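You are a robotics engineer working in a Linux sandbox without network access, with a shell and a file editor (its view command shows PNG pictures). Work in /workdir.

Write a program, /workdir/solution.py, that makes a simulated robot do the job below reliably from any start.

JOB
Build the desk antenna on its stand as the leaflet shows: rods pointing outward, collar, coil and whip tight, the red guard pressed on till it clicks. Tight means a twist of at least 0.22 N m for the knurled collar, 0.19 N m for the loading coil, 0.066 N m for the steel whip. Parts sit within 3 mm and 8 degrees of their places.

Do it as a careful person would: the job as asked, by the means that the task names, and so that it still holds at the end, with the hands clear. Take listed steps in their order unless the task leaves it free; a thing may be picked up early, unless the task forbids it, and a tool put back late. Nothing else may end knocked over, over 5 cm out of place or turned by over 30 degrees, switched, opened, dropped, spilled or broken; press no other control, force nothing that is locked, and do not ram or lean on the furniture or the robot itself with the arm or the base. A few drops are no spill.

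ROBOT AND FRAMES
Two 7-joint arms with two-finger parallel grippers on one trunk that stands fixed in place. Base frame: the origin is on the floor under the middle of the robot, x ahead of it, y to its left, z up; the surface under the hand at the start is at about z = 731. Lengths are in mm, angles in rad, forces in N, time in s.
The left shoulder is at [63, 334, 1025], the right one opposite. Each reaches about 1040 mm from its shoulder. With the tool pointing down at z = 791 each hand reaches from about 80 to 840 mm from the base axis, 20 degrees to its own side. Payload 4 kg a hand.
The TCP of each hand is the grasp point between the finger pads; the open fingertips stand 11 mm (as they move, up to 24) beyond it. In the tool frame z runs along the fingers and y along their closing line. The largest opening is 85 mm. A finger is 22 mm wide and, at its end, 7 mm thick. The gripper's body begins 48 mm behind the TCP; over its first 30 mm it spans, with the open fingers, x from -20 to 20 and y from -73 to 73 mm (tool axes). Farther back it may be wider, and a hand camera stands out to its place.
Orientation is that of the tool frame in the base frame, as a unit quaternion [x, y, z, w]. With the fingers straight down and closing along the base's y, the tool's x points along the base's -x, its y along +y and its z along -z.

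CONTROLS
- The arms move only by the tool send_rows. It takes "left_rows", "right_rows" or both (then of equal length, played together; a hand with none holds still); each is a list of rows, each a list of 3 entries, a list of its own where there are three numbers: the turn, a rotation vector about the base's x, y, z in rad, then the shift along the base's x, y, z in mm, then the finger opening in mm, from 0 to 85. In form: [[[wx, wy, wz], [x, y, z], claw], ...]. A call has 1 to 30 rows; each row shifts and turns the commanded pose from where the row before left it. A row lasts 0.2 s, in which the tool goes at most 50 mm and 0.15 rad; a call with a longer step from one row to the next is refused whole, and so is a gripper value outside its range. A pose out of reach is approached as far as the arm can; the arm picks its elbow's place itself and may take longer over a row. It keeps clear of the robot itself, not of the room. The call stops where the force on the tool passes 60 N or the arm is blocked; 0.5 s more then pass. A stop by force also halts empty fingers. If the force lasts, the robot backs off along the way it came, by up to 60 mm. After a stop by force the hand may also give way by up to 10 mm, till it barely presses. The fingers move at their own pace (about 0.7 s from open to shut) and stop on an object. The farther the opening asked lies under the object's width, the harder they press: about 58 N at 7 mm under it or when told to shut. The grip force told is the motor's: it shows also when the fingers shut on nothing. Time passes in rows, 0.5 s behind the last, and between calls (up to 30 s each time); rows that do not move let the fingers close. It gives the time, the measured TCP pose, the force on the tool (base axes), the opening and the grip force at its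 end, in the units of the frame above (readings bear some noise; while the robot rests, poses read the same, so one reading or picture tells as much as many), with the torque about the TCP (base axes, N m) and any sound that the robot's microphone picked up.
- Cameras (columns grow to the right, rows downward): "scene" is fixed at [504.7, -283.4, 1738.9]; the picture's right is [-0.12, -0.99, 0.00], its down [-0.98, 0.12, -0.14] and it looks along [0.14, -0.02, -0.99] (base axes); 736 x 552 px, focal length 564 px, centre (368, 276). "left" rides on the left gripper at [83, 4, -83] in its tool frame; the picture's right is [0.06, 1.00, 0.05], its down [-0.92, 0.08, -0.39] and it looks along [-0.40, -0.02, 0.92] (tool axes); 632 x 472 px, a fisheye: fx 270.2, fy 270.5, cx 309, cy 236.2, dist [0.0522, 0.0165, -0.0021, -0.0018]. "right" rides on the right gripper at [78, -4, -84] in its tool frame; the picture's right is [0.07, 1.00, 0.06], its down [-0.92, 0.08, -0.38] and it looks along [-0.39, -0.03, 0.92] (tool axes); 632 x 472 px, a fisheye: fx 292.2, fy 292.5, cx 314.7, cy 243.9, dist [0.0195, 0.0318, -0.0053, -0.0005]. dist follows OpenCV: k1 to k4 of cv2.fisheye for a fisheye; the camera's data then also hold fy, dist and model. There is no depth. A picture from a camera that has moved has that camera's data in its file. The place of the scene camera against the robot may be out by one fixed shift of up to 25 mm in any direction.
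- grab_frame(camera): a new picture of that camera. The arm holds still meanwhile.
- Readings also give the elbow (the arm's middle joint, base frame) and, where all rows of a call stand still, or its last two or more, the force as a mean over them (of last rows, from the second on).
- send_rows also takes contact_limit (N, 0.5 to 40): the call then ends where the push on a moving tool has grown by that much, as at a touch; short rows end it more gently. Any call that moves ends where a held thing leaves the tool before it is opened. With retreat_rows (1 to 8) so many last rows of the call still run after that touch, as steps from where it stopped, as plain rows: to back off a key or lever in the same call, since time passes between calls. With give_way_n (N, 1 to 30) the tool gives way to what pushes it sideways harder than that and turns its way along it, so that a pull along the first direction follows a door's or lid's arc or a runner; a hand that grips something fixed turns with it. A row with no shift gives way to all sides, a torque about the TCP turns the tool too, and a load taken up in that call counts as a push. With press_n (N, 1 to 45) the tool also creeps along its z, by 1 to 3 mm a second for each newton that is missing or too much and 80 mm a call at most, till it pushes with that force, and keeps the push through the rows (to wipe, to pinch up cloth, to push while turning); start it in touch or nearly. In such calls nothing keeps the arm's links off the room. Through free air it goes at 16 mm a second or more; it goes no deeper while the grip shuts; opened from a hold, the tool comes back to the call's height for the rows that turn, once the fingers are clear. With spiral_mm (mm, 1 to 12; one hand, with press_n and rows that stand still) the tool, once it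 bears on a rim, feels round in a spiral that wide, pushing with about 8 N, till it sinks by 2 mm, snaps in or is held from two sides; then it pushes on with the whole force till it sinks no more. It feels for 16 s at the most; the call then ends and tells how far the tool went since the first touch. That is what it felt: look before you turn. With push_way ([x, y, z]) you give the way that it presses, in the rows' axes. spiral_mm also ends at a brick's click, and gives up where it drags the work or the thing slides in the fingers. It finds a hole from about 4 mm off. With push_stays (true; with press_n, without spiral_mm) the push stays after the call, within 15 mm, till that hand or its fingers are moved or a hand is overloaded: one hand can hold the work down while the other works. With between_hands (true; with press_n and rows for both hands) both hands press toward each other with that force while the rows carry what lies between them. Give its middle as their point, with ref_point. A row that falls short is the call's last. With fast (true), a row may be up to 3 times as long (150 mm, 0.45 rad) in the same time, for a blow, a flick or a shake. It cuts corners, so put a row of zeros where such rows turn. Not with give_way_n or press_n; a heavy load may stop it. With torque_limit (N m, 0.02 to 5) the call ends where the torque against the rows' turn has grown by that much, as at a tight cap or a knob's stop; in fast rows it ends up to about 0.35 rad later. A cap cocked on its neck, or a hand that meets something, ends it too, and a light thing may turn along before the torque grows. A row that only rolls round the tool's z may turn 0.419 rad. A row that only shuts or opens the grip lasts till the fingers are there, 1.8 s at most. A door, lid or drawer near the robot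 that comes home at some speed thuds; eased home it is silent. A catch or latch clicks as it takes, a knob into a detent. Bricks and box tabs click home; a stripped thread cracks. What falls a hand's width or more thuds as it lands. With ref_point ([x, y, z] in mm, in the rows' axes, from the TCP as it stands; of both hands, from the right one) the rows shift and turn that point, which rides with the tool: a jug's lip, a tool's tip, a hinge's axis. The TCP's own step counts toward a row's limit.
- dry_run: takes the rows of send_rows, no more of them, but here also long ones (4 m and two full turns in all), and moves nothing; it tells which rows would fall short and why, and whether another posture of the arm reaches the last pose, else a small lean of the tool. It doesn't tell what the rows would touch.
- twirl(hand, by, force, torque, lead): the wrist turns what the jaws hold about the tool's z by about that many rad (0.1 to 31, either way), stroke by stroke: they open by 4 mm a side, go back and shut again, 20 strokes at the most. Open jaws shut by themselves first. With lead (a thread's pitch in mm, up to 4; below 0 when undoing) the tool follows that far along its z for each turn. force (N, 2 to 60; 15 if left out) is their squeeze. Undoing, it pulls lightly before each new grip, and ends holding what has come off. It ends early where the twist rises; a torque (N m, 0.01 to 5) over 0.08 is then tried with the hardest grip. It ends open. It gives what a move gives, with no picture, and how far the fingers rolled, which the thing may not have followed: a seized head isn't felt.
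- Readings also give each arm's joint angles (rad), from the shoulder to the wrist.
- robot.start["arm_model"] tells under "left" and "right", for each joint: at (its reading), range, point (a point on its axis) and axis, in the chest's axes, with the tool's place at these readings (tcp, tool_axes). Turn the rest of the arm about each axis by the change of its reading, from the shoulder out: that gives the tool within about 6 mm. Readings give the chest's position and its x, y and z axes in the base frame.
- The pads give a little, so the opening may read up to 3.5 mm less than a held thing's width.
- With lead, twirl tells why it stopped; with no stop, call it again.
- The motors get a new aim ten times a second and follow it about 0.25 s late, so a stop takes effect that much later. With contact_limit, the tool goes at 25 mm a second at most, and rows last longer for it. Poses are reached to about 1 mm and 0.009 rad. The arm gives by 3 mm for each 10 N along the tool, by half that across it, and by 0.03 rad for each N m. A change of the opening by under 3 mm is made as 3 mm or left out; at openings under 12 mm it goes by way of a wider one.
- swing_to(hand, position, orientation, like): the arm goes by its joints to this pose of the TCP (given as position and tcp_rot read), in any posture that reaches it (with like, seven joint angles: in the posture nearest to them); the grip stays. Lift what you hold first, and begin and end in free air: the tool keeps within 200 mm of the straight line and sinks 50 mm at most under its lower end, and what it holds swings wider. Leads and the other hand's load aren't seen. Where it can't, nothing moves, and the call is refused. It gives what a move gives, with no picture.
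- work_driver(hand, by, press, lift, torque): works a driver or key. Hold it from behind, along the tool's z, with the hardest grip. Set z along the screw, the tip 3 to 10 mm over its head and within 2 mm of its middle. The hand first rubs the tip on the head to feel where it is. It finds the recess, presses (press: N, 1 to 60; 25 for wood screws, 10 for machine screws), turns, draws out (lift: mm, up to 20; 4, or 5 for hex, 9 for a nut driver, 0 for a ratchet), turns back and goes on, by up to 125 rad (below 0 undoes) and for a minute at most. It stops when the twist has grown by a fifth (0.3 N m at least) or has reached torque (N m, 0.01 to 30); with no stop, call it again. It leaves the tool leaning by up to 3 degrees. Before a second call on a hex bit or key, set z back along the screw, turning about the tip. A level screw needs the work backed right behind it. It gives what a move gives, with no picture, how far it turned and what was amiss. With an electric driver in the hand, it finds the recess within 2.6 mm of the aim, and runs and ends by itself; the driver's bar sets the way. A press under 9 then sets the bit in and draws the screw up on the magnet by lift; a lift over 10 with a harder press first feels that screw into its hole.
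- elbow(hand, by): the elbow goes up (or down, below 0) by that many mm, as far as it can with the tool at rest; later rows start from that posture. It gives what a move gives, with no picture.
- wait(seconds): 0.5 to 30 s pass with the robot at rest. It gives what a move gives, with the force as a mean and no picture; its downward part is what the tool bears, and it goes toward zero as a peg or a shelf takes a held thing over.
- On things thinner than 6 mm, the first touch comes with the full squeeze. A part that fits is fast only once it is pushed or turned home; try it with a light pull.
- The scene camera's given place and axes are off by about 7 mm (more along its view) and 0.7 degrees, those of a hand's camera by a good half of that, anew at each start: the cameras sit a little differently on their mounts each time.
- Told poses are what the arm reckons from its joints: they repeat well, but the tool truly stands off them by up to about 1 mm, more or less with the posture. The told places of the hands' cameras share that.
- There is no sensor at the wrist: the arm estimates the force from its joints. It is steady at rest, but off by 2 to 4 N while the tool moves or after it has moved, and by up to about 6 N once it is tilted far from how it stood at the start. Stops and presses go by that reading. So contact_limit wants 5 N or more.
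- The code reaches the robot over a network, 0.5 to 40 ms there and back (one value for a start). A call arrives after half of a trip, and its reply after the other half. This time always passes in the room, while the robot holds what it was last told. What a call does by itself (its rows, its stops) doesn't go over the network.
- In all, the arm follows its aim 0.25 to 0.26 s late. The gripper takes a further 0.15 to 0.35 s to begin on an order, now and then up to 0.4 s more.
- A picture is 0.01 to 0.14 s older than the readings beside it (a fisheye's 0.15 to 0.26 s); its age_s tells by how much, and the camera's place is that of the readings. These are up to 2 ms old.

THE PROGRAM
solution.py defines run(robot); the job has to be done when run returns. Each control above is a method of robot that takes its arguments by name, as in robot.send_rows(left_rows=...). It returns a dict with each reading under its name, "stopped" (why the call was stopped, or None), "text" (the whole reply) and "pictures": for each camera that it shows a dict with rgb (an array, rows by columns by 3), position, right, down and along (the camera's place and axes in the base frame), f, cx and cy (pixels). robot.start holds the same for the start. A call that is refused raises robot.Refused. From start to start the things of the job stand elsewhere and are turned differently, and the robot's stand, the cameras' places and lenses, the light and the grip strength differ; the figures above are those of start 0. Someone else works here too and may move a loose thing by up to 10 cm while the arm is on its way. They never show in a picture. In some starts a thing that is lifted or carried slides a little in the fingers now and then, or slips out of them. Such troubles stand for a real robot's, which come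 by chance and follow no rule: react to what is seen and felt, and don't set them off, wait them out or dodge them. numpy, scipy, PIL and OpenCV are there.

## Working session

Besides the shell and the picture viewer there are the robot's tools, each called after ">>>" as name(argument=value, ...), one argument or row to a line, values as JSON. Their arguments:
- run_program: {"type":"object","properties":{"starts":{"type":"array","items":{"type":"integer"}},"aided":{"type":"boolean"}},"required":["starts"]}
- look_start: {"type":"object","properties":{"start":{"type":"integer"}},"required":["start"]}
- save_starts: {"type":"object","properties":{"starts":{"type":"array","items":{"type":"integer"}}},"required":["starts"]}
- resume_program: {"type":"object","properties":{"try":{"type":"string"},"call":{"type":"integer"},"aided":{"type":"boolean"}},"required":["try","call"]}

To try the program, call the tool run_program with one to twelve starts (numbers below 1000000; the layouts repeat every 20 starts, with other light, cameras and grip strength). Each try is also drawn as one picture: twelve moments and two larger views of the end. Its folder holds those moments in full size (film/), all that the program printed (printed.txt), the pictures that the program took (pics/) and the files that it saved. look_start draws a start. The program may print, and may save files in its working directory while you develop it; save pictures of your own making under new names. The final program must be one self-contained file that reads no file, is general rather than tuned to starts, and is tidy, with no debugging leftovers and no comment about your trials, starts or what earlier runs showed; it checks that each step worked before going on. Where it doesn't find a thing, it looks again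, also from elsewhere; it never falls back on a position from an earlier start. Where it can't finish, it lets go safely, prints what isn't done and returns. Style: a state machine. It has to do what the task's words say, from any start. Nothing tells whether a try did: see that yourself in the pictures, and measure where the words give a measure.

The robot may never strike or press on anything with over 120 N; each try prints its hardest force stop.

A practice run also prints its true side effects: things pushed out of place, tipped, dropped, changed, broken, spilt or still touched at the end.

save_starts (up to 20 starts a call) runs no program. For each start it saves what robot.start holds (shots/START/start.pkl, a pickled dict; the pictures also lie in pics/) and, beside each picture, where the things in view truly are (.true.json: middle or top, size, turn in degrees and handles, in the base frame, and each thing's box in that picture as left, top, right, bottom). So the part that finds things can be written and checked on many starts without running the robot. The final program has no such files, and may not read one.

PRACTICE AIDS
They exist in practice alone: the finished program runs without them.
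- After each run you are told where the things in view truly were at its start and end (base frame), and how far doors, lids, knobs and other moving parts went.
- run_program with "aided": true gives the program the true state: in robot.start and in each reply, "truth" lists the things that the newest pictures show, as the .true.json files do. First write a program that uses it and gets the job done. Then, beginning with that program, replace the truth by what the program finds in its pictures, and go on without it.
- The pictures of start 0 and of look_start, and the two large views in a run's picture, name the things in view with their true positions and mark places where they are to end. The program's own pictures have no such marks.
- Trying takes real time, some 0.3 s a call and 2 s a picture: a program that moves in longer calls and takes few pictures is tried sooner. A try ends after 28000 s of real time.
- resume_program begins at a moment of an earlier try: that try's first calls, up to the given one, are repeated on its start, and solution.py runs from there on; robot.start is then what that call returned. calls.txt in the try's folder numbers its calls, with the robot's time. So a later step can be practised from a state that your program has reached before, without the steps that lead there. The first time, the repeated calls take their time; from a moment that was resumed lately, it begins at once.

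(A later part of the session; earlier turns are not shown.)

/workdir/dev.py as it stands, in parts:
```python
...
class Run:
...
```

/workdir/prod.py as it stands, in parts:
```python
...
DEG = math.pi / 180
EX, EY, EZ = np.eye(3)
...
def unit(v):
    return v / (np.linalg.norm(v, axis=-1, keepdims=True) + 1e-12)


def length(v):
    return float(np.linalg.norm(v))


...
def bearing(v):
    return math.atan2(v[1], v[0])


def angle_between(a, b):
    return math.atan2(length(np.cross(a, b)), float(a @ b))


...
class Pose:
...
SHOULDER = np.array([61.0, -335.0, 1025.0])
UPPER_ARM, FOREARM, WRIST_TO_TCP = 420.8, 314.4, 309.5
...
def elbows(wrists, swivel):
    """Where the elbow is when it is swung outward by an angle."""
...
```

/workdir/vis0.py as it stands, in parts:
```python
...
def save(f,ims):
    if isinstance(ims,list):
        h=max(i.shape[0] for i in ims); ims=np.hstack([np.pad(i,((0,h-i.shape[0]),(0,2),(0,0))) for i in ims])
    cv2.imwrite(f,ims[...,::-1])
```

```bash
cd /workdir && cat sh.sh; grep -n -e '^> press' -e '^> release' runs/020_start4/log.txt | tail -3; awk '/^> press/{f=1} f{print}' runs/020_start4/log.txt | cut -c1-210 | head -50
```

```text
#!/bin/sh
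# sh.sh run from to : log lines between two call numbers
awk -v a=$2 -v b=$3 '/^  # /{n=$2} n>=a && n<=b' runs/$1/log.txt | sed -e 's/q \[[^]]*\]//' -e 's/ cpu.*//' -e 's/  */ /g' -e 's/stopped in row/@/' -e 's/the force on the tool changed by as much as was asked/touch/' | cut -c1-${W:-170}
1017:> press guard call 730 cpu 189 wall 2041
1076:> release guard call 784 cpu 193 wall 2149
1080:> press guard call 786 cpu 193 wall 2153
> press guard call 730 cpu 189 wall 2041
  # 732 1310.1 14 [ 729.2 -296.9 1066.9] F [-0.9  1.  -0.6] T 0.05 w 0.0 63 q [-0.   0.   1.5  0. ]   
  # 733 1310.8 1 [ 730.7 -296.3 1060.4] F [-0.4  1.4 -0.2] T 0.05 w 0.0 64 q [-0.   0.   1.5  0. ]   
  # 734 1311.8 1 [ 730.2 -295.7 1059.2] F [-0.8  1.  -0.3] T -0.09 w 0.0 64 q [-0.   0.   1.5 -0. ]   
  # 735 1312.9 3 [ 730.5 -296.1 1055.2] F [-0.7  1.3  1.6] T 0.02 w 0.0 78 q [-0.   0.   1.5 -0. ]   
  # 736 1314.0 3 [ 730.3 -296.  1055. ] F [-0.5  0.9  4.1] T 0.0 w 0.0 79 q [-0.   0.   1.5 -0. ]   
  # 737 1315.2 3 [ 730.2 -295.9 1054.9] F [-0.7  1.   7.1] T -0.01 w 0.0 78 q [-0.   0.   1.4 -0. ]   
  # 738 1316.3 3 [ 730.4 -295.9 1054.8] F [-0.8  0.8  9.5] T 0.03 w 0.0 78 q [-0.   0.   1.4 -0. ]   
  # 739 1317.4 3 [ 730.7 -295.8 1054.7] F [-1.1  0.9 11.5] T 0.01 w 0.0 78 q [-0.   0.   1.4 -0. ]   
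  # 740 1318.5 3 [ 730.3 -295.9 1054.2] F [-1.2  0.6 14.5] T 0.03 w 0.0 78 q [-0.   0.   1.4 -0. ]   
  # 741 1319.7 3 [ 730.3 -295.7 1054. ] F [-2.5  0.7 17. ] T 0.03 w 0.0 78 q [-0.   0.   1.4 -0. ]   
  # 742 1320.8 3 [ 729.1 -295.9 1053.5] F [-2.9  0.3 19.4] T -0.01 w 0.0 78 q [-0.   0.   1.4 -0. ]   
  # 743 1321.9 3 [ 729.1 -295.9 1053.4] F [-3.5  0.7 21.7] T 0.0 w 0.0 78 q [-0.   0.   1.4 -0. ]   
  # 744 1323.0 3 [ 728.7 -295.7 1053.3] F [-1.2  0.4 24.4] T 0.04 w 0.0 78 q [-0.   0.   1.4 -0. ]   
  # 745 1324.2 3 [ 728.6 -295.7 1053.3] F [-1.   0.  26.5] T 0.04 w 0.0 79 q [-0.   0.   1.4 -0. ]   
  # 746 1325.3 3 [ 728.7 -295.6 1053.2] F [-1.4  0.1 27.5] T 0.03 w 0.0 78 q [-0.   0.   1.4 -0. ]   
  # 747 1326.4 3 [ 728.7 -295.7 1053.2] F [-1.9  0.1 28.5] T 0.02 w 0.0 79 q [-0.   0.   1.4 -0. ]   
  # 748 1327.5 3 [ 728.4 -295.6 1053.3] F [-1.2  0.5 30.3] T 0.01 w 0.0 78 q [-0.   0.   1.4 -0. ]   
  # 749 1328.7 3 [ 728.3 -295.6 1053.2] F [-0.9  0.6 31.6] T 0.02 w 0.0 78 q [-0.   0.   1.4 -0. ]   
  # 750 1329.8 3 [ 728.2 -295.5 1053.2] F [ 0.2 -0.5 32.8] T 0.01 w 0.0 78 q [-0.   0.   1.4 -0. ]   
  # 751 1330.9 3 [ 727.9 -295.4 1051.9] F [-1.2  0.8 33.1] T -0.02 w 0.0 78 q [-0.   0.   1.4 -0. ]   
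  # 752 1332.0 3 [ 727.7 -295.3 1051.9] F [-1.5  0.7 34.1] T 0.0 w 0.0 78 q [-0.   0.   1.4 -0. ]   
  # 753 1333.2 3 [ 727.7 -295.3 1051.8] F [-1.4  0.6 35.1] T -0.01 w 0.0 78 q [-0.   0.   1.4 -0. ]   
  # 754 1334.3 3 [ 727.6 -295.2 1051.8] F [-1.6 -0.2 36.2] T -0.03 w 0.0 78 q [-0.   0.   1.3 -0. ]   
  # 755 1335.4 3 [ 727.6 -295.1 1051.8] F [-1.9 -0.3 38.3] T -0.02 w 0.0 78 q [-0.   0.   1.3 -0. ]   
  # 756 1336.5 3 [ 727.6 -295.1 1051.8] F [-2.2 -0.4 39.2] T -0.01 w 0.0 78 q [-0.   0.   1.3 -0. ]   
  # 757 1337.7 3 [ 727.3 -295.1 1051.8] F [-0.3  0.2 40.2] T -0.03 w 0.0 78 q [-0.   0.   1.3 -0. ]   
  # 758 1338.8 3 [ 727.2 -295.1 1051.7] F [-0.2  0.1 41.2] T -0.03 w 0.0 78 q [-0.   0.   1.3 -0. ]   
  # 759 1340.4 3 [ 727.6 -295.6 1052.2] F [-1.2  1.3  3.7] T 0.01 w 0.0 78 q [-0.   0.   1.3 -0. ] stopped in row 3 : the arm was blocked  
guard, press: the arm was stopped: stopped in row 3 (right hand): the arm was blocked; the commanded pose is now the measured one
> recover guard call 759 cpu 189 wall 2117
  # 760 1341.5 1 [ 727.9 -294.9 1050.6] F [ 0.1  0.8 -0.2] T -0.02 w 30.0 0 q [-0.   0.   1.3 -0. ]   
  # 761 1342.9 4 [ 727.4 -295.4 1080.6] F [ 0.5  0.6 -0.4] T 0.02 w 30.0 0 q [-0.   0.   1.4 -0. ]   
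> search guard call 761 cpu 189 wall 2120
  # 763 1345.7 10 [ 639.9 -196.9 1027. ] F [-0.4  2.2  0.5] T -0.06 w 85.1 0 q [ 0.   0.4  1.2 -0. ]   
  # 764 pic
  # 766 1348.0 7 [ 598.2 -293.9 1026.5] F [0.8 1.4 0.3] T -0.08 w 85.1 0 q [-0.1  0.1  0.8  0.4]   
  # 767 pic
  # 769 1351.4 10 [ 688.4 -315.5 1090. ] F [0.3 1.5 1.9] T 0.03 w 85.1 0 q [-0.1  0.4  1.3  0.8]   
  # 770 pic
  # 772 1356.8 23 [ 688.2 -275.8 1091.4] F [-0.2  2.5  1.1] T -0.12 w 85.1 0 q [ 0.1 -0.4  1.3 -0.9]   
  # 773 pic
  # 775 1359.4 9 [ 678.6 -271.1 1081.3] F [-0.1  2.  -0.3] T 0.1 w 85.1 0 q [ 0.1 -0.   1.4 -0.6]   
  # 776 pic
= examine True
= search [ 734.6 -295.9 1012. ] up [ 0.  0. 10.] guar[-0.4 -0.9  1.1] y-147 t0
> choose guard call 776 cpu 191 wall 2136
= choose guard [ 734.6 -295.9 1012. ] mount=True cost 0.9 lean 20>20 open+16
> pick guard call 776 cpu 192 wall 2137
  # 778 1364.1 13 [ 733.  -297.4 1085. ] F [-0.7  1.9 -0.5] T -0.06 w 30.4 0 q [-0.2 -0.1  1.3  0.5]   
```

```bash
cd /workdir && awk '/^> press/{f=1} f{print}' runs/020_start7/log.txt | cut -c1-210 | head -24; grep -n '^= screw' runs/020_start3/log.txt | cut -c1-120 | tail -42 | awk 'NR%2==0'
```

```text
> press guard call 735 cpu 126 wall 2118
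  # 737 1210.7 15 [ 725.9 -230.2 1059.7] F [ 0.5 -0.1 -0.9] T 0.09 w 0.0 28 q [ 0.1 -0.1  1.5  0.1]   
  # 738 1211.5 1 [ 725.1 -228.8 1051.2] F [ 0.  -0.1 -0.6] T 0.0 w 0.0 28 q [ 0.1 -0.1  1.5  0. ]   
  # 739 1212.2 1 [ 725.6 -230.4 1052.8] F [-0.2  0.2 -1.6] T 0.0 w 0.0 28 q [ 0.1 -0.1  1.5  0.1]   
  # 740 1212.9 1 [ 725.3 -230.4 1053.2] F [-0.3 -0.5 -2.1] T 0.02 w 0.0 28 q [ 0.1 -0.1  1.4  0.1]   
  # 741 1213.7 1 [ 725.7 -229.1 1051.1] F [-0.6  0.3 -1. ] T -0.14 w 0.0 28 q [ 0.1 -0.1  1.5  0. ]   
  # 742 1214.4 1 [ 725.6 -230.2 1052.7] F [-0.4  0.7 -1.2] T -0.05 w 0.0 27 q [ 0.1 -0.1  1.5  0.1]   
  # 743 1215.5 3 [ 725.6 -230.3 1047.2] F [-0.3  0.9 -0.5] T 0.03 w 0.0 28 q [ 0.1 -0.1  1.4  0.1]   
  # 744 1216.7 3 [ 725.5 -230.5 1046.9] F [-0.8  0.7  2.3] T -0.18 w 0.0 27 q [ 0.1 -0.1  1.4  0.1]   
  # 745 1217.8 3 [ 725.6 -230.4 1046.7] F [-0.6  0.5  5. ] T -0.21 w 0.0 27 q [ 0.1 -0.1  1.4  0.1]   
  # 746 1218.9 3 [ 725.8 -230.4 1046.7] F [-1.1  0.5  6.9] T -0.18 w 0.0 26 q [ 0.1 -0.1  1.4  0.1]   
  # 747 1220.1 3 [ 725.3 -230.1 1046.4] F [-0.4  0.7  9. ] T -0.07 w 0.0 27 q [ 0.1 -0.1  1.4  0.1]   
  # 748 1221.2 3 [ 725.5 -230.1 1046.3] F [-1.2  0.2 12.3] T -0.08 w 0.0 26 q [ 0.1 -0.1  1.4  0.1]   
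  # 749 1222.3 3 [ 725.2 -229.8 1046.2] F [-1.  -0.1 15.2] T -0.01 w 0.0 26 q [ 0.1 -0.1  1.4  0.1]   
  # 750 1223.5 3 [ 725.1 -229.7 1046.1] F [-1.8 -0.6 18.2] T -0.01 w 0.0 26 q [ 0.1 -0.1  1.4  0.1]   
  # 751 1224.6 3 [ 724.2 -230.3 1045.4] F [-2.7 -0.4 20.3] T -0.02 w 0.0 26 q [ 0.1 -0.1  1.4  0.1]   
  # 752 1225.8 3 [ 724.1 -230.4 1045.3] F [-3.1 -0.5 22.6] T -0.02 w 0.0 27 q [ 0.1 -0.1  1.4  0.1]   
  # 753 1226.9 3 [ 723.9 -230.3 1045.3] F [-2.8 -1.  24. ] T -0.1 w 0.0 26 q [ 0.1 -0.1  1.4  0.1]   
  # 754 1228.0 3 [ 723.7 -230.4 1045.2] F [-1.9 -0.2 26.9] T -0.1 w 0.0 27 q [ 0.1 -0.1  1.4  0.1]   
  # 755 1229.2 3 [ 723.4 -230.6 1045.3] F [-1.5  0.5 27.9] T -0.04 w 0.0 26 q [ 0.1 -0.1  1.4  0.1]   
  # 756 1230.3 3 [ 723.4 -230.6 1045.2] F [-1.4  0.4 28.7] T -0.05 w 0.0 27 q [ 0.1 -0.1  1.4  0.1]   
  # 757 1231.4 3 [ 723.4 -230.6 1045.2] F [-1.8  0.3 29.8] T -0.06 w 0.0 27 q [ 0.1 -0.1  1.4  0.1]   
  # 758 1232.6 3 [ 723.5 -230.6 1045.2] F [-2.1  0.4 30.9] T -0.07 w 0.0 27 q [ 0.1 -0.1  1.4  0.1]   
  # 759 1233.7 3 [ 723.3 -230.5 1045.2] F [-1.8  0.2 31.1] T -0.02 w 0.0 26 q [ 0.1 -0.1  1.3  0.1]   
404:= screw 0.10 turns 1.28 above 8.3 coll[0.4 1.6 0.9] y-94 t0 stan[ 0.6 -0.2  0.4] y-179 t0
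423:= screw -0.04 turns 2.56 above 6.3 coll[-0.3  0.1  0.6] y166 t0 stan[0.5 0.1 0.4] y-179 t0
448:= screw 0.05 turns 3.83 above 4.4 coll[1.1 1.8 0.6] y66 t0 stan[0.8 0.2 0.4] y-179 t0
469:= screw 0.09 turns 5.11 above 2.5 coll[ 0.2  0.3 -0.1] y-33 t0 stan[0.4 0.6 0.4] y-179 t0
490:= screw 0.02 turns 6.39 above 0.6 coll[-0.   0.8  1. ] y-132 t0 stan[0.3 0.4 0.4] y-179 t0
653:= screw 0.02 turns 0.46 above 4.1 coil[1.1 0.1 0.6] y-106 t0 stan[0.8 0.6 0.4] y-179 t0
736:= screw -0.00 turns 1.71 above 3.2 coil[-1.4  0.4  0.6] y164 t0 stan[0.5 0.  0.4] y-179 t0
803:= screw -0.09 turns 2.85 above 2.3 coil[-0.3  0.2  0.6] y116 t0 stan[0.6 0.2 0.4] y-179 t0
868:= screw 0.02 turns 3.98 above 1.4 coil[-0.1  0.8  0.5] y67 t0 stan[0.7 0.4 0.4] y-179 t0
968:= screw 0.03 turns 0.36 above 2.5 whip[ 0.7 -0.2 -0.1] y-153 t0 stan[ 1.4 -0.7  0.4] y177 t0
1057:= screw 0.09 turns 1.56 above 1.8 whip[0.7 0.6 0.7] y-164 t0 stan[0.3 0.1 0.4] y177 t0
1141:= screw -0.00 turns 2.78 above 1.1 whip[0.4 0.2 2.3] y120 t0 stan[ 1.  -0.4  0.4] y178 t0
```

```bash
cd /workdir && grep -n heard runs/020_start[47]/log.txt | cut -c1-220; W=150 ./sh.sh 020_start4 718 731;  W=150 ./sh.sh 020_start4 778 812
```

```text
runs/020_start4/log.txt:1092:  # 799 1387.4 3 [ 729.4 -295.8 1052.1] F [-1.4  0.7 24.1] T 0.05 w 0.0 79 q [-0.   0.   1.4  0. ]  {'heard': 'snap'} 
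runs/020_start7/log.txt:1227:  # 937 1444.1 3 [ 723.6 -229.5 1045. ] F [ 0.6 -0.1  0.6] T -0.09 w 0.0 27 q [-0.   0.   1.3  0. ] stopped in row 3 : the force on the tool passed its limit at 60 N (the readings are from af
 # 718 1288.8 1 [ 553. -460. 755.8] F [-1.7 3. 0.9] T -0.44 w 14.1 88 
 # 719 pic
 # 720 1290.2 4 [ 552.5 -460. 800.9] F [-1.6 3.9 1. ] T -0.31 w 14.1 89 | z771 y-9 t87
> carry guard call 720
 # 722 1296.9 30 [ 725.4 -312.1 1047.5] F [-2.4 3.5 0.2] T -0.46 w 14.1 88 | z1029 y-145 t6
 # 723 1297.6 1 [ 725.6 -312.6 1047. ] F [-2.1 3.4 0.3] T -0.46 w 14.1 88 | z1028 y-145 t6
 # 724 pic
= update_hold [-2. -0. 5.] guar[ 0.2 0.5 -0.6] y-145 t6
= locate_stand True [ 735.1 -295.9 728.8] stan[ 0.1 0.1 -0.5] y102 t0 
 # 725 1298.8 2 [ 725.6 -310.6 1051.7] F [-1.1 2.3 0.2] T -0.25 w 14.1 88 | z1029 y-145 t6
 # 726 1299.5 1 [ 726.4 -311.9 1051.9] F [-1.6 2.8 0.1] T -0.27 w 14.1 89 | z1030 y-145 t6
 # 727 1300.2 1 [ 725.5 -311.3 1052.2] F [-1.3 2.9 0.5] T -0.34 w 14.1 88 | z1030 y-145 t5
> insert guard call 727
 # 728 1304.3 17 contact=7 [ 726.1 -310.1 1034.3] F [1.6 4.9 2.2] T -0.18 w 14.1 88 @ 17 : touch | z1012 y-145 t5
= lower above 2.8 [ 735.7 -294.6 1012.8]
> release guard call 728
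 # 729 1305.4 1 [ 724.9 -311.4 1033.3] F [-0.9 3.8 0.9] T -0.06 w 28.3 0 
 # 730 1306.7 4 [ 725.5 -310.9 1064.2] F [-1.4 2.9 -0.2] T -0.44 w 28.3 0 
= release stan[ 0.1 0.1 -0.5] y102 t0 coll[ 0.1 0.1 -0.7] y-57 t0 coil[ 0.1 0.1 -1.6] y-140 t0 whip[ 0.1 0.1 -1.4] y130 t0
> press guard call 730
 # 778 1364.1 13 [ 733. -297.4 1085. ] F [-0.7 1.9 -0.5] T -0.06 w 30.4 0 
 # 779 pic
 match pick guard 0.49
 # 780 1366.7 10 contact=8 [ 732.8 -298. 1039.6] F [-0.4 1.7 1.6] T 0.01 w 30.4 0 
 # 781 1367.4 1 [ 732.3 -297. 1040.1] F [-0.7 1.6 0.5] T 0.02 w 30.8 0 
 # 782 1368.9 1 [ 732.2 -297.1 1040.1] F [-0.8 1.6 0.7] T 0.02 w 14.1 88 
 # 783 pic
> insert guard call 783
 # 784 1370.3 4 contact=7 [ 732.6 -297. 1040.1] F [-1.5 1.2 6.3] T 0.0 w 14.1 88 | z1010 y-147 t0
= lower above 1.9 [ 734. -296.3 1012. ]
> release guard call 784
 # 785 1371.8 1 [ 732.5 -297. 1040. ] F [-0.7 1.3 0.6] T 0.01 w 27.6 0 
 # 786 1373.2 4 [ 732.1 -296.6 1065.3] F [-0.7 2. -0.2] T -0.38 w 27.6 0 
= release stan[ 0.1 0.1 -0.5] y102 t0 coll[ 0.1 0.1 -0.7] y-57 t0 coil[ 0.1 0.1 -1.6] y-140 t0 whip[ 0.1 0.1 -1.4] y130 t0
> press guard call 786
 # 788 1375.4 8 [ 730.6 -296.5 1068.2] F [-0.3 1.8 0.5] T -0.12 w 0.0 71 
 # 789 1376.1 1 [ 730.2 -295.7 1058.9] F [-0.4 2.3 0.9] T 0.07 w 0.0 70 
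 # 790 1377.2 3 [ 729.9 -296.1 1054. ] F [0.1 2.1 0.7] T 0.0 w 0.0 70 
 # 791 1378.4 3 [ 729.9 -296.2 1052.5] F [0. 1.1 3.1] T 0.06 w 0.0 79 
 # 792 1379.5 3 [ 729.8 -296.2 1052.4] F [0. 1.3 5.9] T 0.1 w 0.0 78 
 # 793 1380.6 3 [ 729.7 -296.2 1052.4] F [-0.2 1.1 8. ] T 0.09 w 0.0 79 
 # 794 1381.7 3 [ 729.8 -296.2 1052.3] F [-1.5 1.1 11.2] T 0.09 w 0.0 78 
 # 795 1382.9 3 [ 729.8 -296.2 1052.2] F [-1.8 0.8 13.3] T 0.06 w 0.0 78 
 # 796 1384.0 3 [ 729.6 -296. 1052.2] F [-1. 0.3 15.7] T 0.04 w 0.0 78 
 # 797 1385.1 3 [ 729.4 -295.9 1052.2] F [-0.3 0.5 19.3] T 0.07 w 0.0 78 
 # 798 1386.2 3 [ 729.6 -295.8 1052.2] F [-1.8 0.2 21.4] T 0.06 w 0.0 78 
 # 799 1387.4 3 [ 729.4 -295.8 1052.1] F [-1.4 0.7 24.1] T 0.05 w 0.0 79 {'heard': 'snap'} 
 # 800 1388.1 1 contact=40 [ 729.3 -295.9 1052.2] F [ 0.2 0.9 17.9] T 0.04 w 0.0 78 
 # 801 1388.9 1 contact=40 [ 729.3 -295.9 1052.3] F [ 1.8 0.9 11. ] T 0.04 w 0.0 79 
 # 802 1389.7 1 contact=40 [ 729.4 -295.8 1052.7] F [1. 1. 5.] T -0.06 w 0.0 78 
 # 803 1390.6 1 contact=40 [ 728.7 -295.2 1054.7] F [-0.3 1.4 0.5] T -0.04 w 0.0 70 
 # 804 1391.3 1 contact=40 [ 728.6 -294.9 1061. ] F [-0.3 1.5 -0.1] T -0.09 w 0.0 70 
 # 805 1392.5 3 [ 728.7 -295.1 1085.9] F [ 0.1 0.6 -0.4] T 0.04 w 0.0 70 
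 # 806 1394.2 1 [ 728.7 -295.1 1086.1] F [ 0.3 0.6 -0.3] T 0.01 w 84.7 0 
> check guard call 806
 # 807 pic
= locate_stand True [ 734.9 -296.1 728.8] stan[-0.1 -0.1 -0.5] y102 t0 
 match in_place guard 0.56
 # 809 1398.0 14 [ 676.9 -287.7 1142.9] F [1. 0.6 0.3] T -0.27 w 84.7 0 
 # 810 pic
= locate_stand True [ 735.1 -296.3 728.8] stan[ 0.1 -0.3 -0.5] y102 t0 
 match in_place guard 0.64
 # 812 1403.7 23 [ 676.1 -304.2 1142.4] F [-0.3 1.8 -0.3] T -0.15 w 84.7 0 
```

```bash
cd /workdir && W=150 ./sh.sh 020_start7 726 736;  W=130 ./sh.sh 020_start7 760 775; grep -B1 'was blocked\|passed its limit' runs/020_start7/log.txt | grep '^  #' | sed -e 's/q \[[^]]*\]//' -e 's/  */ /g' | cut -c1-130
```

```text
 # 726 1192.2 1 [ 394.1 -358.4 772.2] F [-1.5 -0.5 0.9] T 0.26 w 28.3 0 
 # 727 1193.3 1 [ 394.2 -358.3 772.1] F [-1.5 -0.6 0.7] T 0.25 w 13.3 36 
 # 728 pic
 # 729 1194.7 4 [ 393.6 -357.9 817.5] F [-0.6 0.3 0.6] T 0.13 w 13.3 37 | z790 y-11 t90
> carry guard call 729
 # 731 1200.4 25 [ 719.7 -246.9 1038.5] F [ 0.5 2.6 -1.7] T -0.46 w 13.3 36 | z1024 y-121 t0
 # 732 pic
= update_hold [-0.5 0. 0.3] guar[ 0.1 -0.2 -0.9] y-121 t0
= locate_stand True [ 730.3 -229.1 744.9] stan[-0.7 -1.1 0.2] y-105 t0 
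> insert guard call 732
 # 733 1204.4 16 contact=7 [ 720. -246.7 1020.3] F [-0.2 1.2 4.7] T -0.15 w 13.3 36 | z1006 y-120 t1
= lower above 1.5 [ 730.5 -228.9 1005.6]
> release guard call 733
 # 734 1205.9 1 [ 720. -246.6 1020.3] F [ 0.1 0.9 -2. ] T -0.16 w 27.2 0 
 # 735 1207.1 3 [ 719.8 -246.8 1044.6] F [ 0.7 1.2 -2.1] T -0.25 w 27.2 0 
= release stan[-0.7 -1.1 0.2] y-105 t0 coll[-0.7 -1.1 -0.7] y103 t0 coil[-0.7 -1.1 -0.6] y-126 t0 whip[-0.7 -1.1 -0.4] y124 t0
> press guard call 735
 # 760 1234.8 3 [ 723.2 -230.5 1045.1] F [-1.7 0.2 33.5] T -0.02 w 0.0 26 
 # 761 1236.0 3 [ 723.2 -230.6 1045.1] F [-1.9 0.3 34.6] T -0.05 w 0.0 27 
 # 762 1237.1 3 [ 723. -230.6 1045.1] F [ 0.3 -0.1 35.6] T -0.01 w 0.0 26 
 # 763 1238.3 3 [ 723. -230.6 1045.1] F [ 0.1 -0.2 36.4] T -0.02 w 0.0 26 
 # 764 1239.4 3 [ 723.1 -230.5 1045. ] F [-1.8 -0.1 37.6] T -0.03 w 0.0 26 
 # 765 1240.5 3 [ 723. -230.5 1045. ] F [-1.6 -0.6 39.5] T -0.03 w 0.0 26 
 # 766 1242.2 3 [ 723.5 -231. 1046.4] F [-1.3 0.8 2.1] T -0.17 w 0.0 26 @ 3 : the arm was blocked 
guard, press: the arm was stopped: @ 3 (right hand): the arm was blocked; the commanded pose is now the measured one
> recover guard call 766
 # 767 1243.9 1 [ 723.3 -231. 1046.3] F [ 1.3 0.3 -2. ] T -0.14 w 28.9 0 
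 # 768 1245.1 3 [ 723.9 -230.8 1072.7] F [ 0.4 0.7 -2.2] T -0.17 w 28.9 0 
> search guard call 768
 # 770 1247.6 8 [ 634.2 -129.5 1043. ] F [-0.1 -0.4 -2.1] T 0.18 w 85.2 0 
 # 771 pic
 # 773 1251.6 15 [ 632. -325.4 1042. ] F [ 0.5 0. -3.3] T -0.13 w 85.2 0 
 # 774 pic
 # 765 1240.5 3 [ 723. -230.5 1045. ] F [-1.6 -0.6 39.5] T -0.03 w 0.0 26 
 # 766 1242.2 3 [ 723.5 -231. 1046.4] F [-1.3 0.8 2.1] T -0.17 w 0.0 26 stopped in row 3 : the arm was blocked 
 # 819 1306.5 3 [ 722.5 -230.1 1044.9] F [-1.4 -0.1 37.7] T 0.03 w 0.0 27 
 # 820 1308.1 3 [ 723. -230.5 1046.3] F [-1.3 -0.9 1.2] T -0.07 w 0.0 27 stopped in row 3 : the arm was blocked 
 # 874 1371.3 3 [ 722.3 -229.6 1044.9] F [-0.7 0.6 36.6] T 0.09 w 0.0 26 
 # 875 1372.9 3 [ 722.9 -229.9 1046.4] F [-0.9 0.3 1.5] T 0.05 w 0.0 26 stopped in row 3 : the arm was blocked 
 # 936 1443.0 3 [ 723. -229.1 1045. ] F [-1.3 -1.1 38.7] T -0.13 w 0.0 27 
 # 937 1444.1 3 [ 723.6 -229.5 1045. ] F [ 0.6 -0.1 0.6] T -0.09 w 0.0 27 stopped in row 3 : the force on the tool passed its limi
 # 995 1511.7 3 [ 724.2 -230.4 1044.9] F [-1.8 0.7 41.3] T -0.09 w 0.0 26 
 # 996 1513.3 3 [ 724.3 -230.6 1045.8] F [-1.1 1.2 1.5] T -0.04 w 0.0 26 stopped in row 3 : the arm was blocked 
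 # 1059 1584.1 3 [ 723.9 -229.1 1044.9] F [-0.7 0.2 39.9] T 0.07 w 0.0 27 
 # 1060 1585.7 3 [ 724.3 -229.3 1045.5] F [-1.7 0.4 1.8] T 0.01 w 0.0 27 stopped in row 3 : the arm was blocked 
 # 1114 1649.2 3 [ 724.3 -229.6 1044.8] F [-1.9 -0.8 41. ] T 0.16 w 0.0 26 
 # 1115 1650.8 3 [ 724.6 -229.8 1045.4] F [-1.4 0. 2. ] T -0.13 w 0.0 26 stopped in row 3 : the arm was blocked 
 # 1167 1715.0 3 [ 724.1 -230.9 1044.6] F [-1.2 -0.3 38.8] T 0.11 w 0.0 26 
 # 1168 1716.7 3 [ 724.4 -230.9 1045.3] F [-1.5 0.5 1.1] T 0.01 w 0.0 26 stopped in row 3 : the arm was blocked 
 # 1220 1779.8 3 [ 724.3 -230.5 1044.8] F [-0.8 -0.1 36.9] T -0.01 w 0.0 27 
 # 1221 1781.4 3 [ 724.6 -230.7 1045.5] F [-1.9 0.5 1.3] T 0.03 w 0.0 26 stopped in row 3 : the arm was blocked 
 # 1301 1890.7 3 [ 723.8 -229.7 1044.7] F [-0.8 -0.3 39.6] T -0.04 w 0.0 27 
 # 1302 1892.3 3 [ 724.1 -230.1 1045.3] F [-1.3 0.5 2.2] T 0.01 w 0.0 26 stopped in row 3 : the arm was blocked 
 # 1306 1897.2 10 [ 623. -508.9 1074.8] F [-1.8 -0.5 -0.9] T 0.07 w 85.2 0 
```

```bash
cd /workdir && for f in runs/01[3-9]*/log.txt; do if grep -q snap $f; then echo $f; grep -B3 "'snap'" $f | sed -e 's/q \[[^]]*\]//' -e 's/  */ /g' | cut -c1-190; fi; done; python3 - <<'E'
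from dev import *
R=Run('020_start7')
print(R.calls[937][2]['text'][:900])
E
```

```text
runs/014_start10/log.txt
 # 1146 1591.9 6 press_n=12 [ 452.8 -397. 1025.4] F [ 2.7 -0.8 11.3] T 0.51 w 13.7 80 | z1013 y158 t1
 # 1147 1593.7 6 press_n=22 [ 452.5 -397. 1024.9] F [ 2. -1.7 24.1] T 0.52 w 13.7 80 | z1013 y158 t1
 # 1148 1595.4 6 press_n=33 [ 452.4 -397. 1024.6] F [ 1.2 -2.2 31.7] T 0.5 w 13.7 81 | z1013 y158 t2
 # 1149 1597.2 6 press_n=45 [ 452.1 -397. 1023.4] F [ 0.4 -4.2 44.4] T 0.57 w 13.7 81 {'heard': 'snap'} | z1012 y158 t2
runs/016_start7/log.txt
 # 710 1250.7 3 [ 727. -235.9 1046.6] F [-5. -1.7 24.1] T 0.08 w 0.0 26 
 # 711 1251.8 3 [ 727. -235.9 1046.5] F [-5.5 -1.7 25.9] T 0.08 w 0.0 26 
 # 712 1253.0 3 [ 726.7 -235.9 1046.8] F [-6.2 -1.6 28.3] T 0.08 w 0.0 26 
 # 713 1254.1 3 [ 726.5 -236. 1045.7] F [-7.2 -0.8 28.9] T 0.02 w 0.0 27 {'heard': 'snap'} 
runs/019_start9/log.txt
 # 859 1326.5 3 [ 458.1 -426.3 1043.9] F [-3.5 1.4 19. ] T 0.09 w 0.0 23 
 # 860 1327.6 3 [ 457.8 -426.1 1043.8] F [-2.5 1. 22.4] T 0.09 w 0.0 22 
 # 861 1328.7 3 [ 457.8 -426.1 1043.8] F [-2.4 1.6 27.6] T 0.1 w 0.0 23 
 # 862 1329.8 3 [ 457.3 -426.1 1042.8] F [-2.2 0. 27.7] T 0.1 w 0.0 23 {'heard': 'snap'} 
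clock: 1444.1
left_position: [470.5, 438.8, 1080.2]
left_tcp_rot: [0.988, 0.087, 0.13, 0.012]
left_ft_force: [0.3, -1.8, 1.1]
left_mean force: [0.54, -1.75, 0.91]
left_wrist_torque: [0.21, 0.11, 0.14]
left_grip_width: 0.0
left_grip_force: 26.1
left_joint angles: [-0.38, 0.098, -0.065, 1.679, -0.084, 1.117, 0.169]
left_elbow: [96.0, 350.1, 1444.1]
right_position: [723.6, -229.5, 1045.0]
right_tcp_rot: [0.988, 0.08, 0.129, -0.011]
right_ft_force: [0.6, -0.1, 0.6]
right_mean force: [-2.51, -1.29, 42.33]
right_wrist_torque: [0.35, -0.16, -0.09]
right_grip_width: 0.0
right_grip_force: 27.4
right_joint angles: [0.141, 0.719, -0.01, 0.843, 0.003, 1.319, 0.01]
right_elbow: [335.0, -296.1, 1341.0]
right joints allow a turn about the tool's z of: [3.316, -3.316]
chest position: [0.2, 0.0, 1025.0]
chest axes: [[1.0, 0.0, 0.0], [0.0, 1.0, 0.0], [0.0, 0.0, 1.0]]
heard: snap
stops so far: 4, the harde
```

```bash
cd /workdir
grep -n '^> steady\|^whip, release' runs/020_start3/log.txt; sed -n '640,665p' runs/020_start3/log.txt | sed -e 's/  */ /g' | cut -c1-210; grep -B8 '^whip, release' runs/020_start3/log.txt | sed -e 's/  */ /g' | cut -c1-210
```

```text
380:> steady collar call 280 cpu 60 wall 409
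639:> steady coil call 465 cpu 95 wall 1035
957:> steady whip call 719 cpu 106 wall 1697
1177:whip, release: row 2 steps farther than a row can; nothing moved
 # 468 LEFT 30 {} [510.4, -194.4, 853.0] [1.3, -2.4, 2.1] [1.129, 0.888, 0.03, 1.803, 2.18, 0.721, -1.684] RF [-5.2, 1.3, 1.0] None {}
 # 469 LEFT 6 {} [589.8, -229.6, 802.6] [-1.6, -2.9, 2.1] [1.04, 1.073, 0.058, 1.524, 2.21, 0.611, -1.63] RF [-4.9, 1.6, 0.9] None {}
 # 470 LEFT 2 {} [607.4, -236.1, 794.1] [-2.1, -2.3, 1.2] [1.021, 1.11, 0.063, 1.456, 2.203, 0.581, -1.606] RF [-5.1, 1.5, 0.8] None {}
 # 471 LEFT 6 {'press_n': 30, 'push_stays': True} [603.7, -233.4, 783.7] [1.3, -5.5, 20.5] [1.007, 1.141, 0.026, 1.484, 2.299, 0.675, -1.696] RF [-4.4, 1.4, 0.2] None {}
 # 472 LEFT 6 {'press_n': 30, 'push_stays': True} [602.9, -233.1, 783.1] [-0.7, -1.3, 2.0] [1.002, 1.152, 0.01, 1.494, 2.327, 0.723, -1.717] RF [-4.9, 1.3, -0.5] stopped in row 6 (left hand): the arm was blocke
 # 473 LEFT 6 {'press_n': 30, 'push_stays': True} [602.3, -232.7, 782.4] [0.8, -4.2, 25.9] [0.997, 1.175, -0.003, 1.506, 2.377, 0.796, -1.772] RF [-4.2, 1.4, -0.6] None {}
 # 474 pic
= locate_stand True [ 658.8 -253.4 743.6] stan[0.8 0.6 0.4] y-179 t0 
= stroke [ 50. -180.]
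= steady 38 [602.3 232.7 782.4] z[ 8.3 3.8 -4. ] x[-1.7 8.6 4.8] F[ 0.8 4.2 25.9] q[0.997, 1.175, -0.003, 1.506, 2.377, 0.796, -1.772]
> screw coil call 474 cpu 97 wall 1075
 # 475 804.1 29 torque_=0.9 [ 659.3 -254.3 928.7] F [-3.7 -1.6 -1.6] T -0.33 w 24.5 29 q [ 2. 1.5 -2. -3.1] {'right hand out of reach, appro': 'row 22 (row 22: joint 6, 7 at its end (1 is at the shoulder); shor
 # 476 805.2 1 [ 659.2 -254. 928.9] F [-1.1 0.4 0.2] T -0.35 w 32.5 0 q [ 2. 1.5 -2. -3.1] | z892 y-106 t0
= screw 0.02 turns 0.46 above 4.1 coil[1.1 0.1 0.6] y-106 t0 stan[0.8 0.6 0.4] y-179 t0
> tighten coil call 476 cpu 97 wall 1093
 # 477 806.0 9 [ 658.3 -253.2 928.7] F [-0.4 0.3 1.4] T -0.37 w 32.5 0 q [ 1.9 1.6 -2. -3.1] {'right hand out of reach, appro': 'row 1 (row 1: joint 7 at its end (1 is at the shoulder); short by 1.0 mm and 0.12
 # 478 806.7 1 [ 658.7 -253.7 928.8] F [ 0. 1.1 -0.2] T -0.41 w 32.5 0 q [ 1.8 1.7 -1.9 -3. ] | z892 y-106 t0
 # 479 808.2 1 [ 658.4 -253.6 928.4] F [-0.5 -1.4 0. ] T -0.35 w 32.5 0 q [ 1.7 1.8 -1.9 -2.9] | z892 y-106 t0
 # 480 808.9 1 [ 658.5 -253. 927.6] F [-0.5 -0.1 1. ] T -0.24 w 32.5 0 q [ 1.7 1.8 -1.8 -2.8] | z892 y-106 t0
 # 481 809.6 1 [ 658.5 -254. 927.7] F [-1.1 0.7 0.7] T -0.21 w 32.5 0 q [ 1.7 1.8 -1.8 -2.7] | z892 y-106 t0
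 # 482 810.4 1 [ 659.2 -253.9 927.8] F [-0.1 1.5 0.9] T -0.2 w 32.5 0 q [ 1.7 1.8 -1.8 -2.6] | z892 y-106 t0
 # 483 811.2 1 [ 658.8 -253.8 927.9] F [-0.2 0.9 1.6] T -0.11 w 32.5 0 q [ 1.6 1.9 -1.8 -2.5] | z892 y-106 t0
 # 484 811.9 1 [ 658.7 -253.6 927.9] F [-0.4 0.7 2.2] T -0.16 w 32.5 0 q [ 1.6 1.9 -1.8 -2.4] | z892 y-106 t0
 # 485 pic
= locate_stand True [ 658.3 -252. 743.6] stan[0.3 2. 0.4] y-179 t0 
 # 486 813.0 1 [ 659. -252.8 928.6] F [-0.4 1. 2.9] T -0.28 w 32.5 0 q [ 1.6 1.9 -1.8 -2.4] | z892 y-106 t0
 # 896 LEFT 1 {'contact_limit': 40} [635.3, -197.4, 783.7] [-0.4, -2.4, 24.1] [-0.007, 1.546, -1.18, 1.449, 2.608, 0.269, -2.271] RF [-2.2, 0.5, -1.0] None {}
 # 897 LEFT 1 {'contact_limit': 40} [635.2, -197.6, 783.8] [2.2, -3.6, 17.3] [-0.002, 1.536, -1.173, 1.449, 2.594, 0.272, -2.269] RF [-2.2, 0.3, -0.8] None {}
 # 898 LEFT 1 {'contact_limit': 40} [635.3, -197.7, 784.0] [2.7, -4.8, 10.5] [0.003, 1.525, -1.162, 1.447, 2.576, 0.271, -2.269] RF [-2.3, 0.4, -0.9] None {}
 # 899 LEFT 1 {'contact_limit': 40} [634.1, -197.4, 784.2] [1.5, -2.9, 5.0] [0.009, 1.511, -1.152, 1.45, 2.557, 0.272, -2.269] RF [-2.3, 0.3, -0.9] None {}
 # 900 LEFT 1 {'contact_limit': 40} [630.8, -198.1, 785.2] [0.1, -1.8, -0.3] [0.014, 1.496, -1.138, 1.452, 2.532, 0.264, -2.267] RF [-2.3, 0.4, -1.0] None {}
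 # 901 LEFT 1 {'contact_limit': 40} [630.8, -198.0, 791.2] [-0.8, -1.4, -0.8] [0.016, 1.478, -1.134, 1.456, 2.515, 0.26, -2.265] RF [-2.3, 0.4, -0.8] None {}
 # 902 LEFT 30 {} [568.3, -139.8, 1010.6] [-2.0, -2.0, 0.9] [0.183, 0.628, -0.716, 1.777, 2.337, 0.187, -2.267] RF [-2.1, 0.3, -1.0] None {'left hand out of reach, approa': 'row 23 (row 23: the arm would meet t
 # 903 send_rows REFUSED row 2 steps farther than a row can; nothing moved
whip, release: row 2 steps farther than a row can; nothing moved
```

```bash
cd /workdir; for r in runs/020* runs/019* runs/016*; do echo $r $(grep -c 'out of reach' $r/log.txt) $(grep -c SHORT $r/log.txt); done; python3 - <<'E'
from dev import *
R=Run('020_start3')
for n in (475,902):
    a=R.calls[n][2]
    for k in a:
        if 'out of reach' in k: print(n,k,a[k][:600])
# joint history
for n,(name,k,a) in enumerate(R.calls[:905]):
    if name=='send_rows' and len(k.get('right_rows',()))>=12 and n>270 and n<480: print(n,len(k['right_rows']),np.round(a['right_joint angles'],2), 'SHORT' if any('out of reach' in x for x in a) else '')
E
```

```text
runs/020_start3 31 908
runs/020_start4 0 0
runs/020_start7 0 0
runs/019_start3 0 0
runs/019_start4 0 0
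runs/019_start9 0 0
runs/016_start7 0 0
475 right hand out of reach, approached as far as the arm can row 22 (row 22: joint 6, 7 at its end (1 is at the shoulder); short by 1.0 mm and 0.14 rad)
902 left hand out of reach, approached as far as the arm can row 23 (row 23: the arm would meet the other arm; short by 6.0 mm and 0.087 rad)
274 30 [-0.08  0.91 -0.68  0.95  0.52  1.43  1.9 ] 
280 30 [-0.18  0.93 -0.73  1.08  0.59  1.32  2.21] 
290 29 [ 0.21  0.82  0.18  1.11 -0.15  1.22 -1.36] 
292 30 [-0.18  0.93 -0.73  1.09  0.59  1.31  2.21] 
297 29 [ 0.21  0.83  0.19  1.1  -0.14  1.23 -1.36] 
299 30 [-0.18  0.94 -0.73  1.07  0.58  1.32  2.22] 
304 29 [ 0.21  0.83  0.19  1.11 -0.15  1.22 -1.35] 
306 30 [-0.18  0.94 -0.73  1.08  0.59  1.31  2.22] 
310 29 [ 0.21  0.83  0.19  1.11 -0.15  1.22 -1.36] 
312 30 [-0.18  0.94 -0.72  1.08  0.59  1.32  2.22] 
317 29 [ 0.22  0.83  0.19  1.1  -0.14  1.22 -1.36] 
319 30 [-0.18  0.94 -0.73  1.08  0.58  1.32  2.22] 
329 29 [ 0.22  0.83  0.18  1.11 -0.14  1.22 -1.36] 
331 30 [-0.18  0.94 -0.71  1.08  0.57  1.31  2.22] 
338 29 [ 0.22  0.83  0.21  1.12 -0.17  1.21 -1.34] 
340 30 [-0.17  0.94 -0.71  1.09  0.58  1.3   2.22] 
344 29 [ 0.22  0.83  0.21  1.12 -0.16  1.21 -1.35] 
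346 30 [-0.16  0.94 -0.69  1.08  0.56  1.3   2.24] 
352 29 [ 0.23  0.84  0.23  1.11 -0.18  1.22 -1.34] 
354 30 [-0.16  0.94 -0.67  1.08  0.55  1.29  2.25] 
359 29 [ 0.24  0.84  0.25  1.11 -0.19  1.22 -1.34] 
361 30 [-0.16  0.93 -0.66  1.09  0.54  1.28  2.25] 
369 29 [ 0.24  0.84  0.26  1.12 -0.2   1.21 -1.32] 
385 19 [-0.08  0.88 -0.47  1.1   0.38  1.23  1.46] 
399 22 [ 0.26  1.12 -0.42  0.94  0.09  0.7   0.62] 
407 22 [ 0.28  0.48  0.15  1.75  0.04  0.4  -0.19] 
409 23 [ 0.27  0.54  0.15  1.79  0.03  0.3  -0.2 ] 
414 15 [ 0.27  1.05  0.05  0.9  -0.02  0.92 -0.1 ] 
423 21 [ 0.53  0.73 -0.04  1.71  0.07  0.44 -0.1 ] 
430 30 [ 0.43  0.66 -0.18  1.98  1.77  0.12  1.38] 
439 23 [-0.05  1.    0.18  1.79  2.06 -1.34 -0.28] 
445 12 [-0.05  1.08  0.18  1.77  2.03 -1.32 -0.22] 
449 25 [ 1.05  0.73  0.9   1.89  2.4  -0.89 -2.67] 
458 24 [ 0.36  0.82  0.54  1.02  2.75 -1.4  -0.6 ] 
465 16 [ 0.37  0.83  0.54  1.06  2.75 -1.36 -0.6 ] 
475 29 [ 0.58  1.37  2.    1.06  1.54 -2.04 -3.06] SHORT
```

```bash
cd /workdir && cat dev.py | head -60; cat > t19.py <<'E'
from dev import *
import glob,prod
from prod import *
rows=[]
for d in sorted(glob.glob('runs/01[3469]*')+glob.glob('runs/020*')):
    try: R=Run(d[5:])
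    except Exception as e: continue
    for n,(name,k,a) in enumerate(R.calls):
        for side in ('right','left'):
          if name=='send_rows' and len(k.get(side+'_rows',()))>=6:
            m=np.array([1,1 if side=='right' else -1,1.])
            T=Pose(m*a[side+'_position'],Rotation.from_quat(a[side+'_tcp_rot']).as_matrix()*np.outer(m,m))
            w=T.p-WRIST_TO_TCP*T.R[:,2]; e=m*a[side+'_elbow']; q=a[side+'_joint angles']
            way=unit(w-SHOULDER); right=unit(np.cross(way,EZ)); up=np.cross(right,way)
            sw=math.atan2((e-SHOULDER)@right,(e-SHOULDER)@up)/DEG
            b=[angle_between(unit(w-elbows(w[None],s*DEG)[0]),T.R[:,2]) for s in (-20,0,20,40,60)]
            rows.append([side=='left',sw,q[4],q[5],q[6],length(w-SHOULDER),bearing(w-SHOULDER)/DEG,*b,int(d[5:8]),n])
A=np.array(rows); np.save('v/sw.npy',A)
for l in (0,1):
    B=A[(A[:,0]==l)&(A[:,3]>-.1)]
    print(len(B),np.percentile(B[:,1],[0,2,10,50,90,98,100]))
    np.set_printoptions(precision=2,suppress=True,linewidth=200)
    print(B[B[:,3]<(0.55 if l==0 else .3)][:,1:])
E
python3 t19.py
```

```text
import os
os.environ['OMP_NUM_THREADS']=os.environ['OPENBLAS_NUM_THREADS']='1'
from prod import *
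import pickle,glob,time,sys
np.set_printoptions(suppress=True,precision=2,linewidth=170)
NAMES={'antenna stand':STAND,'copper sleeve':SLEEVE,'cross hub':HUB,'radial rod':ROD,'clamp disc':DISC,'knurled collar':COLLAR,'insulator':INSULATOR,'loading coil':COIL,'steel whip':WHIP,'tip guard':GUARD}
def loadview(f,bench):
    p,l=pickle.load(open(f,'rb'))[:2]
    v=View(p,Pose(np.array(l['right_position']),Rotation.from_quat(l['right_tcp_rot']).as_matrix()),l['right_grip_width'],bench); v.name=f.split('/')[-1][:-4]; return v
def views_of(run,bench,pat='*'): return [loadview(f,bench) for f in sorted(glob.glob(f'runs/{run}/p*_{pat}.pkl'))]
def truth_things(T):
    st=[t for t in T if t['name']=='antenna stand'][0]; Z=st['foot_top_z'][0]; s=st['size'][2]/162; out=[]
    for t in T:
        k=NAMES.get(t['name'])
        if not k: continue
        c=np.array(t['centre'],float); R=turn(EZ*t['yaw']*DEG)
        if t['tilt']>45: R=R@turn(EY*90*DEG); p=c-R[:,2]*k.shape.high[2]*s/2; p[2]=Z+k.shape.high[0]*s
        else:
            p=np.array([c[0],c[1],Z+(6*s if k is WHIP else 0)])
            if k is ROD: p-=45*s*R[:,0]
        out.append(Thing(k,Pose(p,R)))
    return out,Z,s
def overlay(v,things,centre,half,size=300,dots=True):
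    c=v.project(np.array(centre)); h=half*v.focal[0]/length(centre-v.camera.p); k=size/2/h
    M=np.array([[k,0,size/2-k*c[0]],[0,k,size/2-k*c[1]]]); im=cv2.warpAffine(np.clip(v.rgb,0,255).astype(np.uint8),M,(size,size),flags=cv2.INTER_CUBIC)
    for t in things if dots else ():
        for u in v.edges(t)[1]:
            q=M@[*u,1]; cv2.circle(im,(int(q[0]*16),int(q[1]*16)),14,(0,255,0),-1,cv2.LINE_AA,4)
    return im
def sheet(f,ims,cols):
    ims=list(ims); ims+=[ims[0]*0]*(-len(ims)%cols)
    cv2.imwrite(f,np.vstack([np.hstack(ims[i:i+cols]) for i in range(0,len(ims),cols)])[...,::-1])
KINDS={k.name:k for k in (*NAMES.values(),HOLDER)}
def cal(n):
    (p,R,z,s),th=pickle.load(open(f'v/cal{n}.pkl','rb')); b=Bench(Pose(p,R),z,s)
    return b,[Thing(KINDS[k],Pose(p,R)) for k,p,R in th],views_of(f'011_start{n}',b)
def rectify(v,frame,ra,rb,ppm,gain=1,grid=10):
    u=np.arange(ra[0],ra[1],1/ppm);w=np.arange(rb[1],rb[0],-1/ppm)
    X=frame(np.stack([*np.meshgrid(u,w),np.zeros((len(w),len(u)))],-1))
    im=np.clip(gain*sample(v.rgb,v.project(X)),0,255).astype(np.uint8)
    if grid:
        for g in range(int(np.ceil(ra[0]/grid))*grid,int(ra[1]),grid): im[::5,int(round((g-ra[0])*ppm))]=(0,255,255) if g else (255,0,0)
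        for g in range(int(np.floor(rb[1]/grid))*grid,int(rb[0]),-grid): im[int(round((rb[1]-g)*ppm)),::5]=(0,255,255) if g else (255,0,0)
    return im
class Run:
    def __init__(s,name):
        s.dir='runs/'+name; s.calls=[]; f=open(s.dir+'/replies.pkl','rb')
        while True:
            try: s.calls.append(pickle.load(f))
            except Exception: break
        import re; m=re.search(r"^RESUME='.*/(\d+)_",open(s.dir+'/solution.py').read(),re.M); s.off=int(m.group(1)) if m else 0
        s.calls=[None]*s.off+s.calls
        g=[i for i,c in enumerate(s.calls) if c and c[0]=='grab_frame']; fs=sorted(glob.glob(s.dir+'/pics/*_right.png'),key=lambda f:int(f.split('/')[-1].split('_')[0]))
        s.pics=dict(zip(g,fs[len(fs)-len(g):]))
    def state(s,n):
        fs=sorted(glob.glob(s.dir+'/snap/*.pkl'),key=lambda f:(int(f.split('/')[-1].split('_')[0]),os.path.getmtime(f))); f=[f for f in fs if int(f.split('/')[-1].split('_')[0])<=n][-1]
        class U(pickle.Unpickler):
            def persistent_load(u,i): return globals()[i]
        d,things,asked=U(open(f,'rb')).load()
        class R: start=[c for c in s.calls[:n+1] if c and 'right_position' in c[2]][-1][2]
2202 [-56.34 -28.95 -12.82  10.28  36.37  64.86  98.83]
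[[  0.26  -0.07   0.14 ...   1.05  13.    34.  ]
 [ -4.32   0.17   0.49 ...   1.07  13.    73.  ]
 [  9.95   0.34   0.55 ...   1.17  13.   125.  ]
 ...
 [ -2.98   0.01   0.47 ...   1.17  20.   163.  ]
 [ -3.47   0.01   0.34 ...   1.12  20.   167.  ]
 [ -7.74  -0.23   0.45 ...   1.14  20.   428.  ]]
103 [-34.46 -33.62  -6.31   2.91  89.69  95.26  95.37]
[[ 51.86  -0.58   0.04   2.76 595.95  26.36   0.83   0.62   0.39   0.15   0.1   16.   274.  ]
 [ 56.52  -0.52   0.03   2.79 609.33  27.2    0.83   0.63   0.41   0.19   0.05  16.   276.  ]
 [ 40.06  -0.55   0.18   2.48 535.85  20.36   0.93   0.66   0.39   0.17   0.27  16.   429.  ]
 [ 53.05  -0.35   0.02   2.56 590.88  26.44   0.83   0.61   0.38   0.14   0.1   16.   430.  ]
 [ 57.68  -0.29   0.02   2.58 606.4   27.17   0.84   0.63   0.41   0.19   0.05  16.   432.  ]
 [ 42.61  -0.38   0.17   2.34 534.27  20.18   0.94   0.67   0.4    0.17   0.26  16.   596.  ]
 [ 53.73  -0.2    0.02   2.4  590.39  26.2    0.84   0.62   0.39   0.15   0.1   16.   597.  ]
 [ 58.1   -0.14  -0.     2.43 602.57  27.29   0.83   0.63   0.41   0.18   0.05  16.   599.  ]
 [ 63.76   2.55   0.23  -2.34 544.79  30.98   0.86   0.64   0.42   0.22   0.21  20.   722.  ]
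 [ 70.96   2.62   0.27  -2.29 552.82  31.72   0.89   0.68   0.48   0.29   0.23  20.   724.  ]
 [ 24.54   2.34   0.19  -2.27 467.86  38.21   0.51   0.24   0.15   0.41   0.69  20.   902.  ]
 [ 30.69  -0.97   0.29   2.8  541.79  20.53   0.94   0.67   0.4    0.19   0.28  20.   248.  ]
 [ 52.65  -0.51   0.04   2.7  596.9   26.5    0.83   0.62   0.39   0.15   0.09  20.   249.  ]
 [ 59.04  -0.44  -0.     2.74 604.64  27.36   0.84   0.63   0.42   0.19   0.04  20.   251.  ]
 [ 39.6   -0.52   0.22   2.44 541.64  20.24   0.94   0.67   0.41   0.2    0.28  20.   447.  ]
 [ 53.59  -0.33   0.04   2.53 596.33  26.2    0.84   0.62   0.39   0.16   0.09  20.   448.  ]
 [ 59.31  -0.26  -0.02   2.57 600.64  27.25   0.84   0.64   0.42   0.19   0.04  20.   450.  ]
 [ 41.46  -0.39   0.2    2.34 539.21  20.09   0.95   0.68   0.41   0.2    0.28  20.   569.  ]
 [ 54.04  -0.2    0.03   2.42 592.36  26.21   0.84   0.62   0.39   0.16   0.09  20.   570.  ]
 [ 59.09  -0.13  -0.01   2.45 599.76  27.02   0.85   0.64   0.42   0.2    0.04  20.   572.  ]]
```

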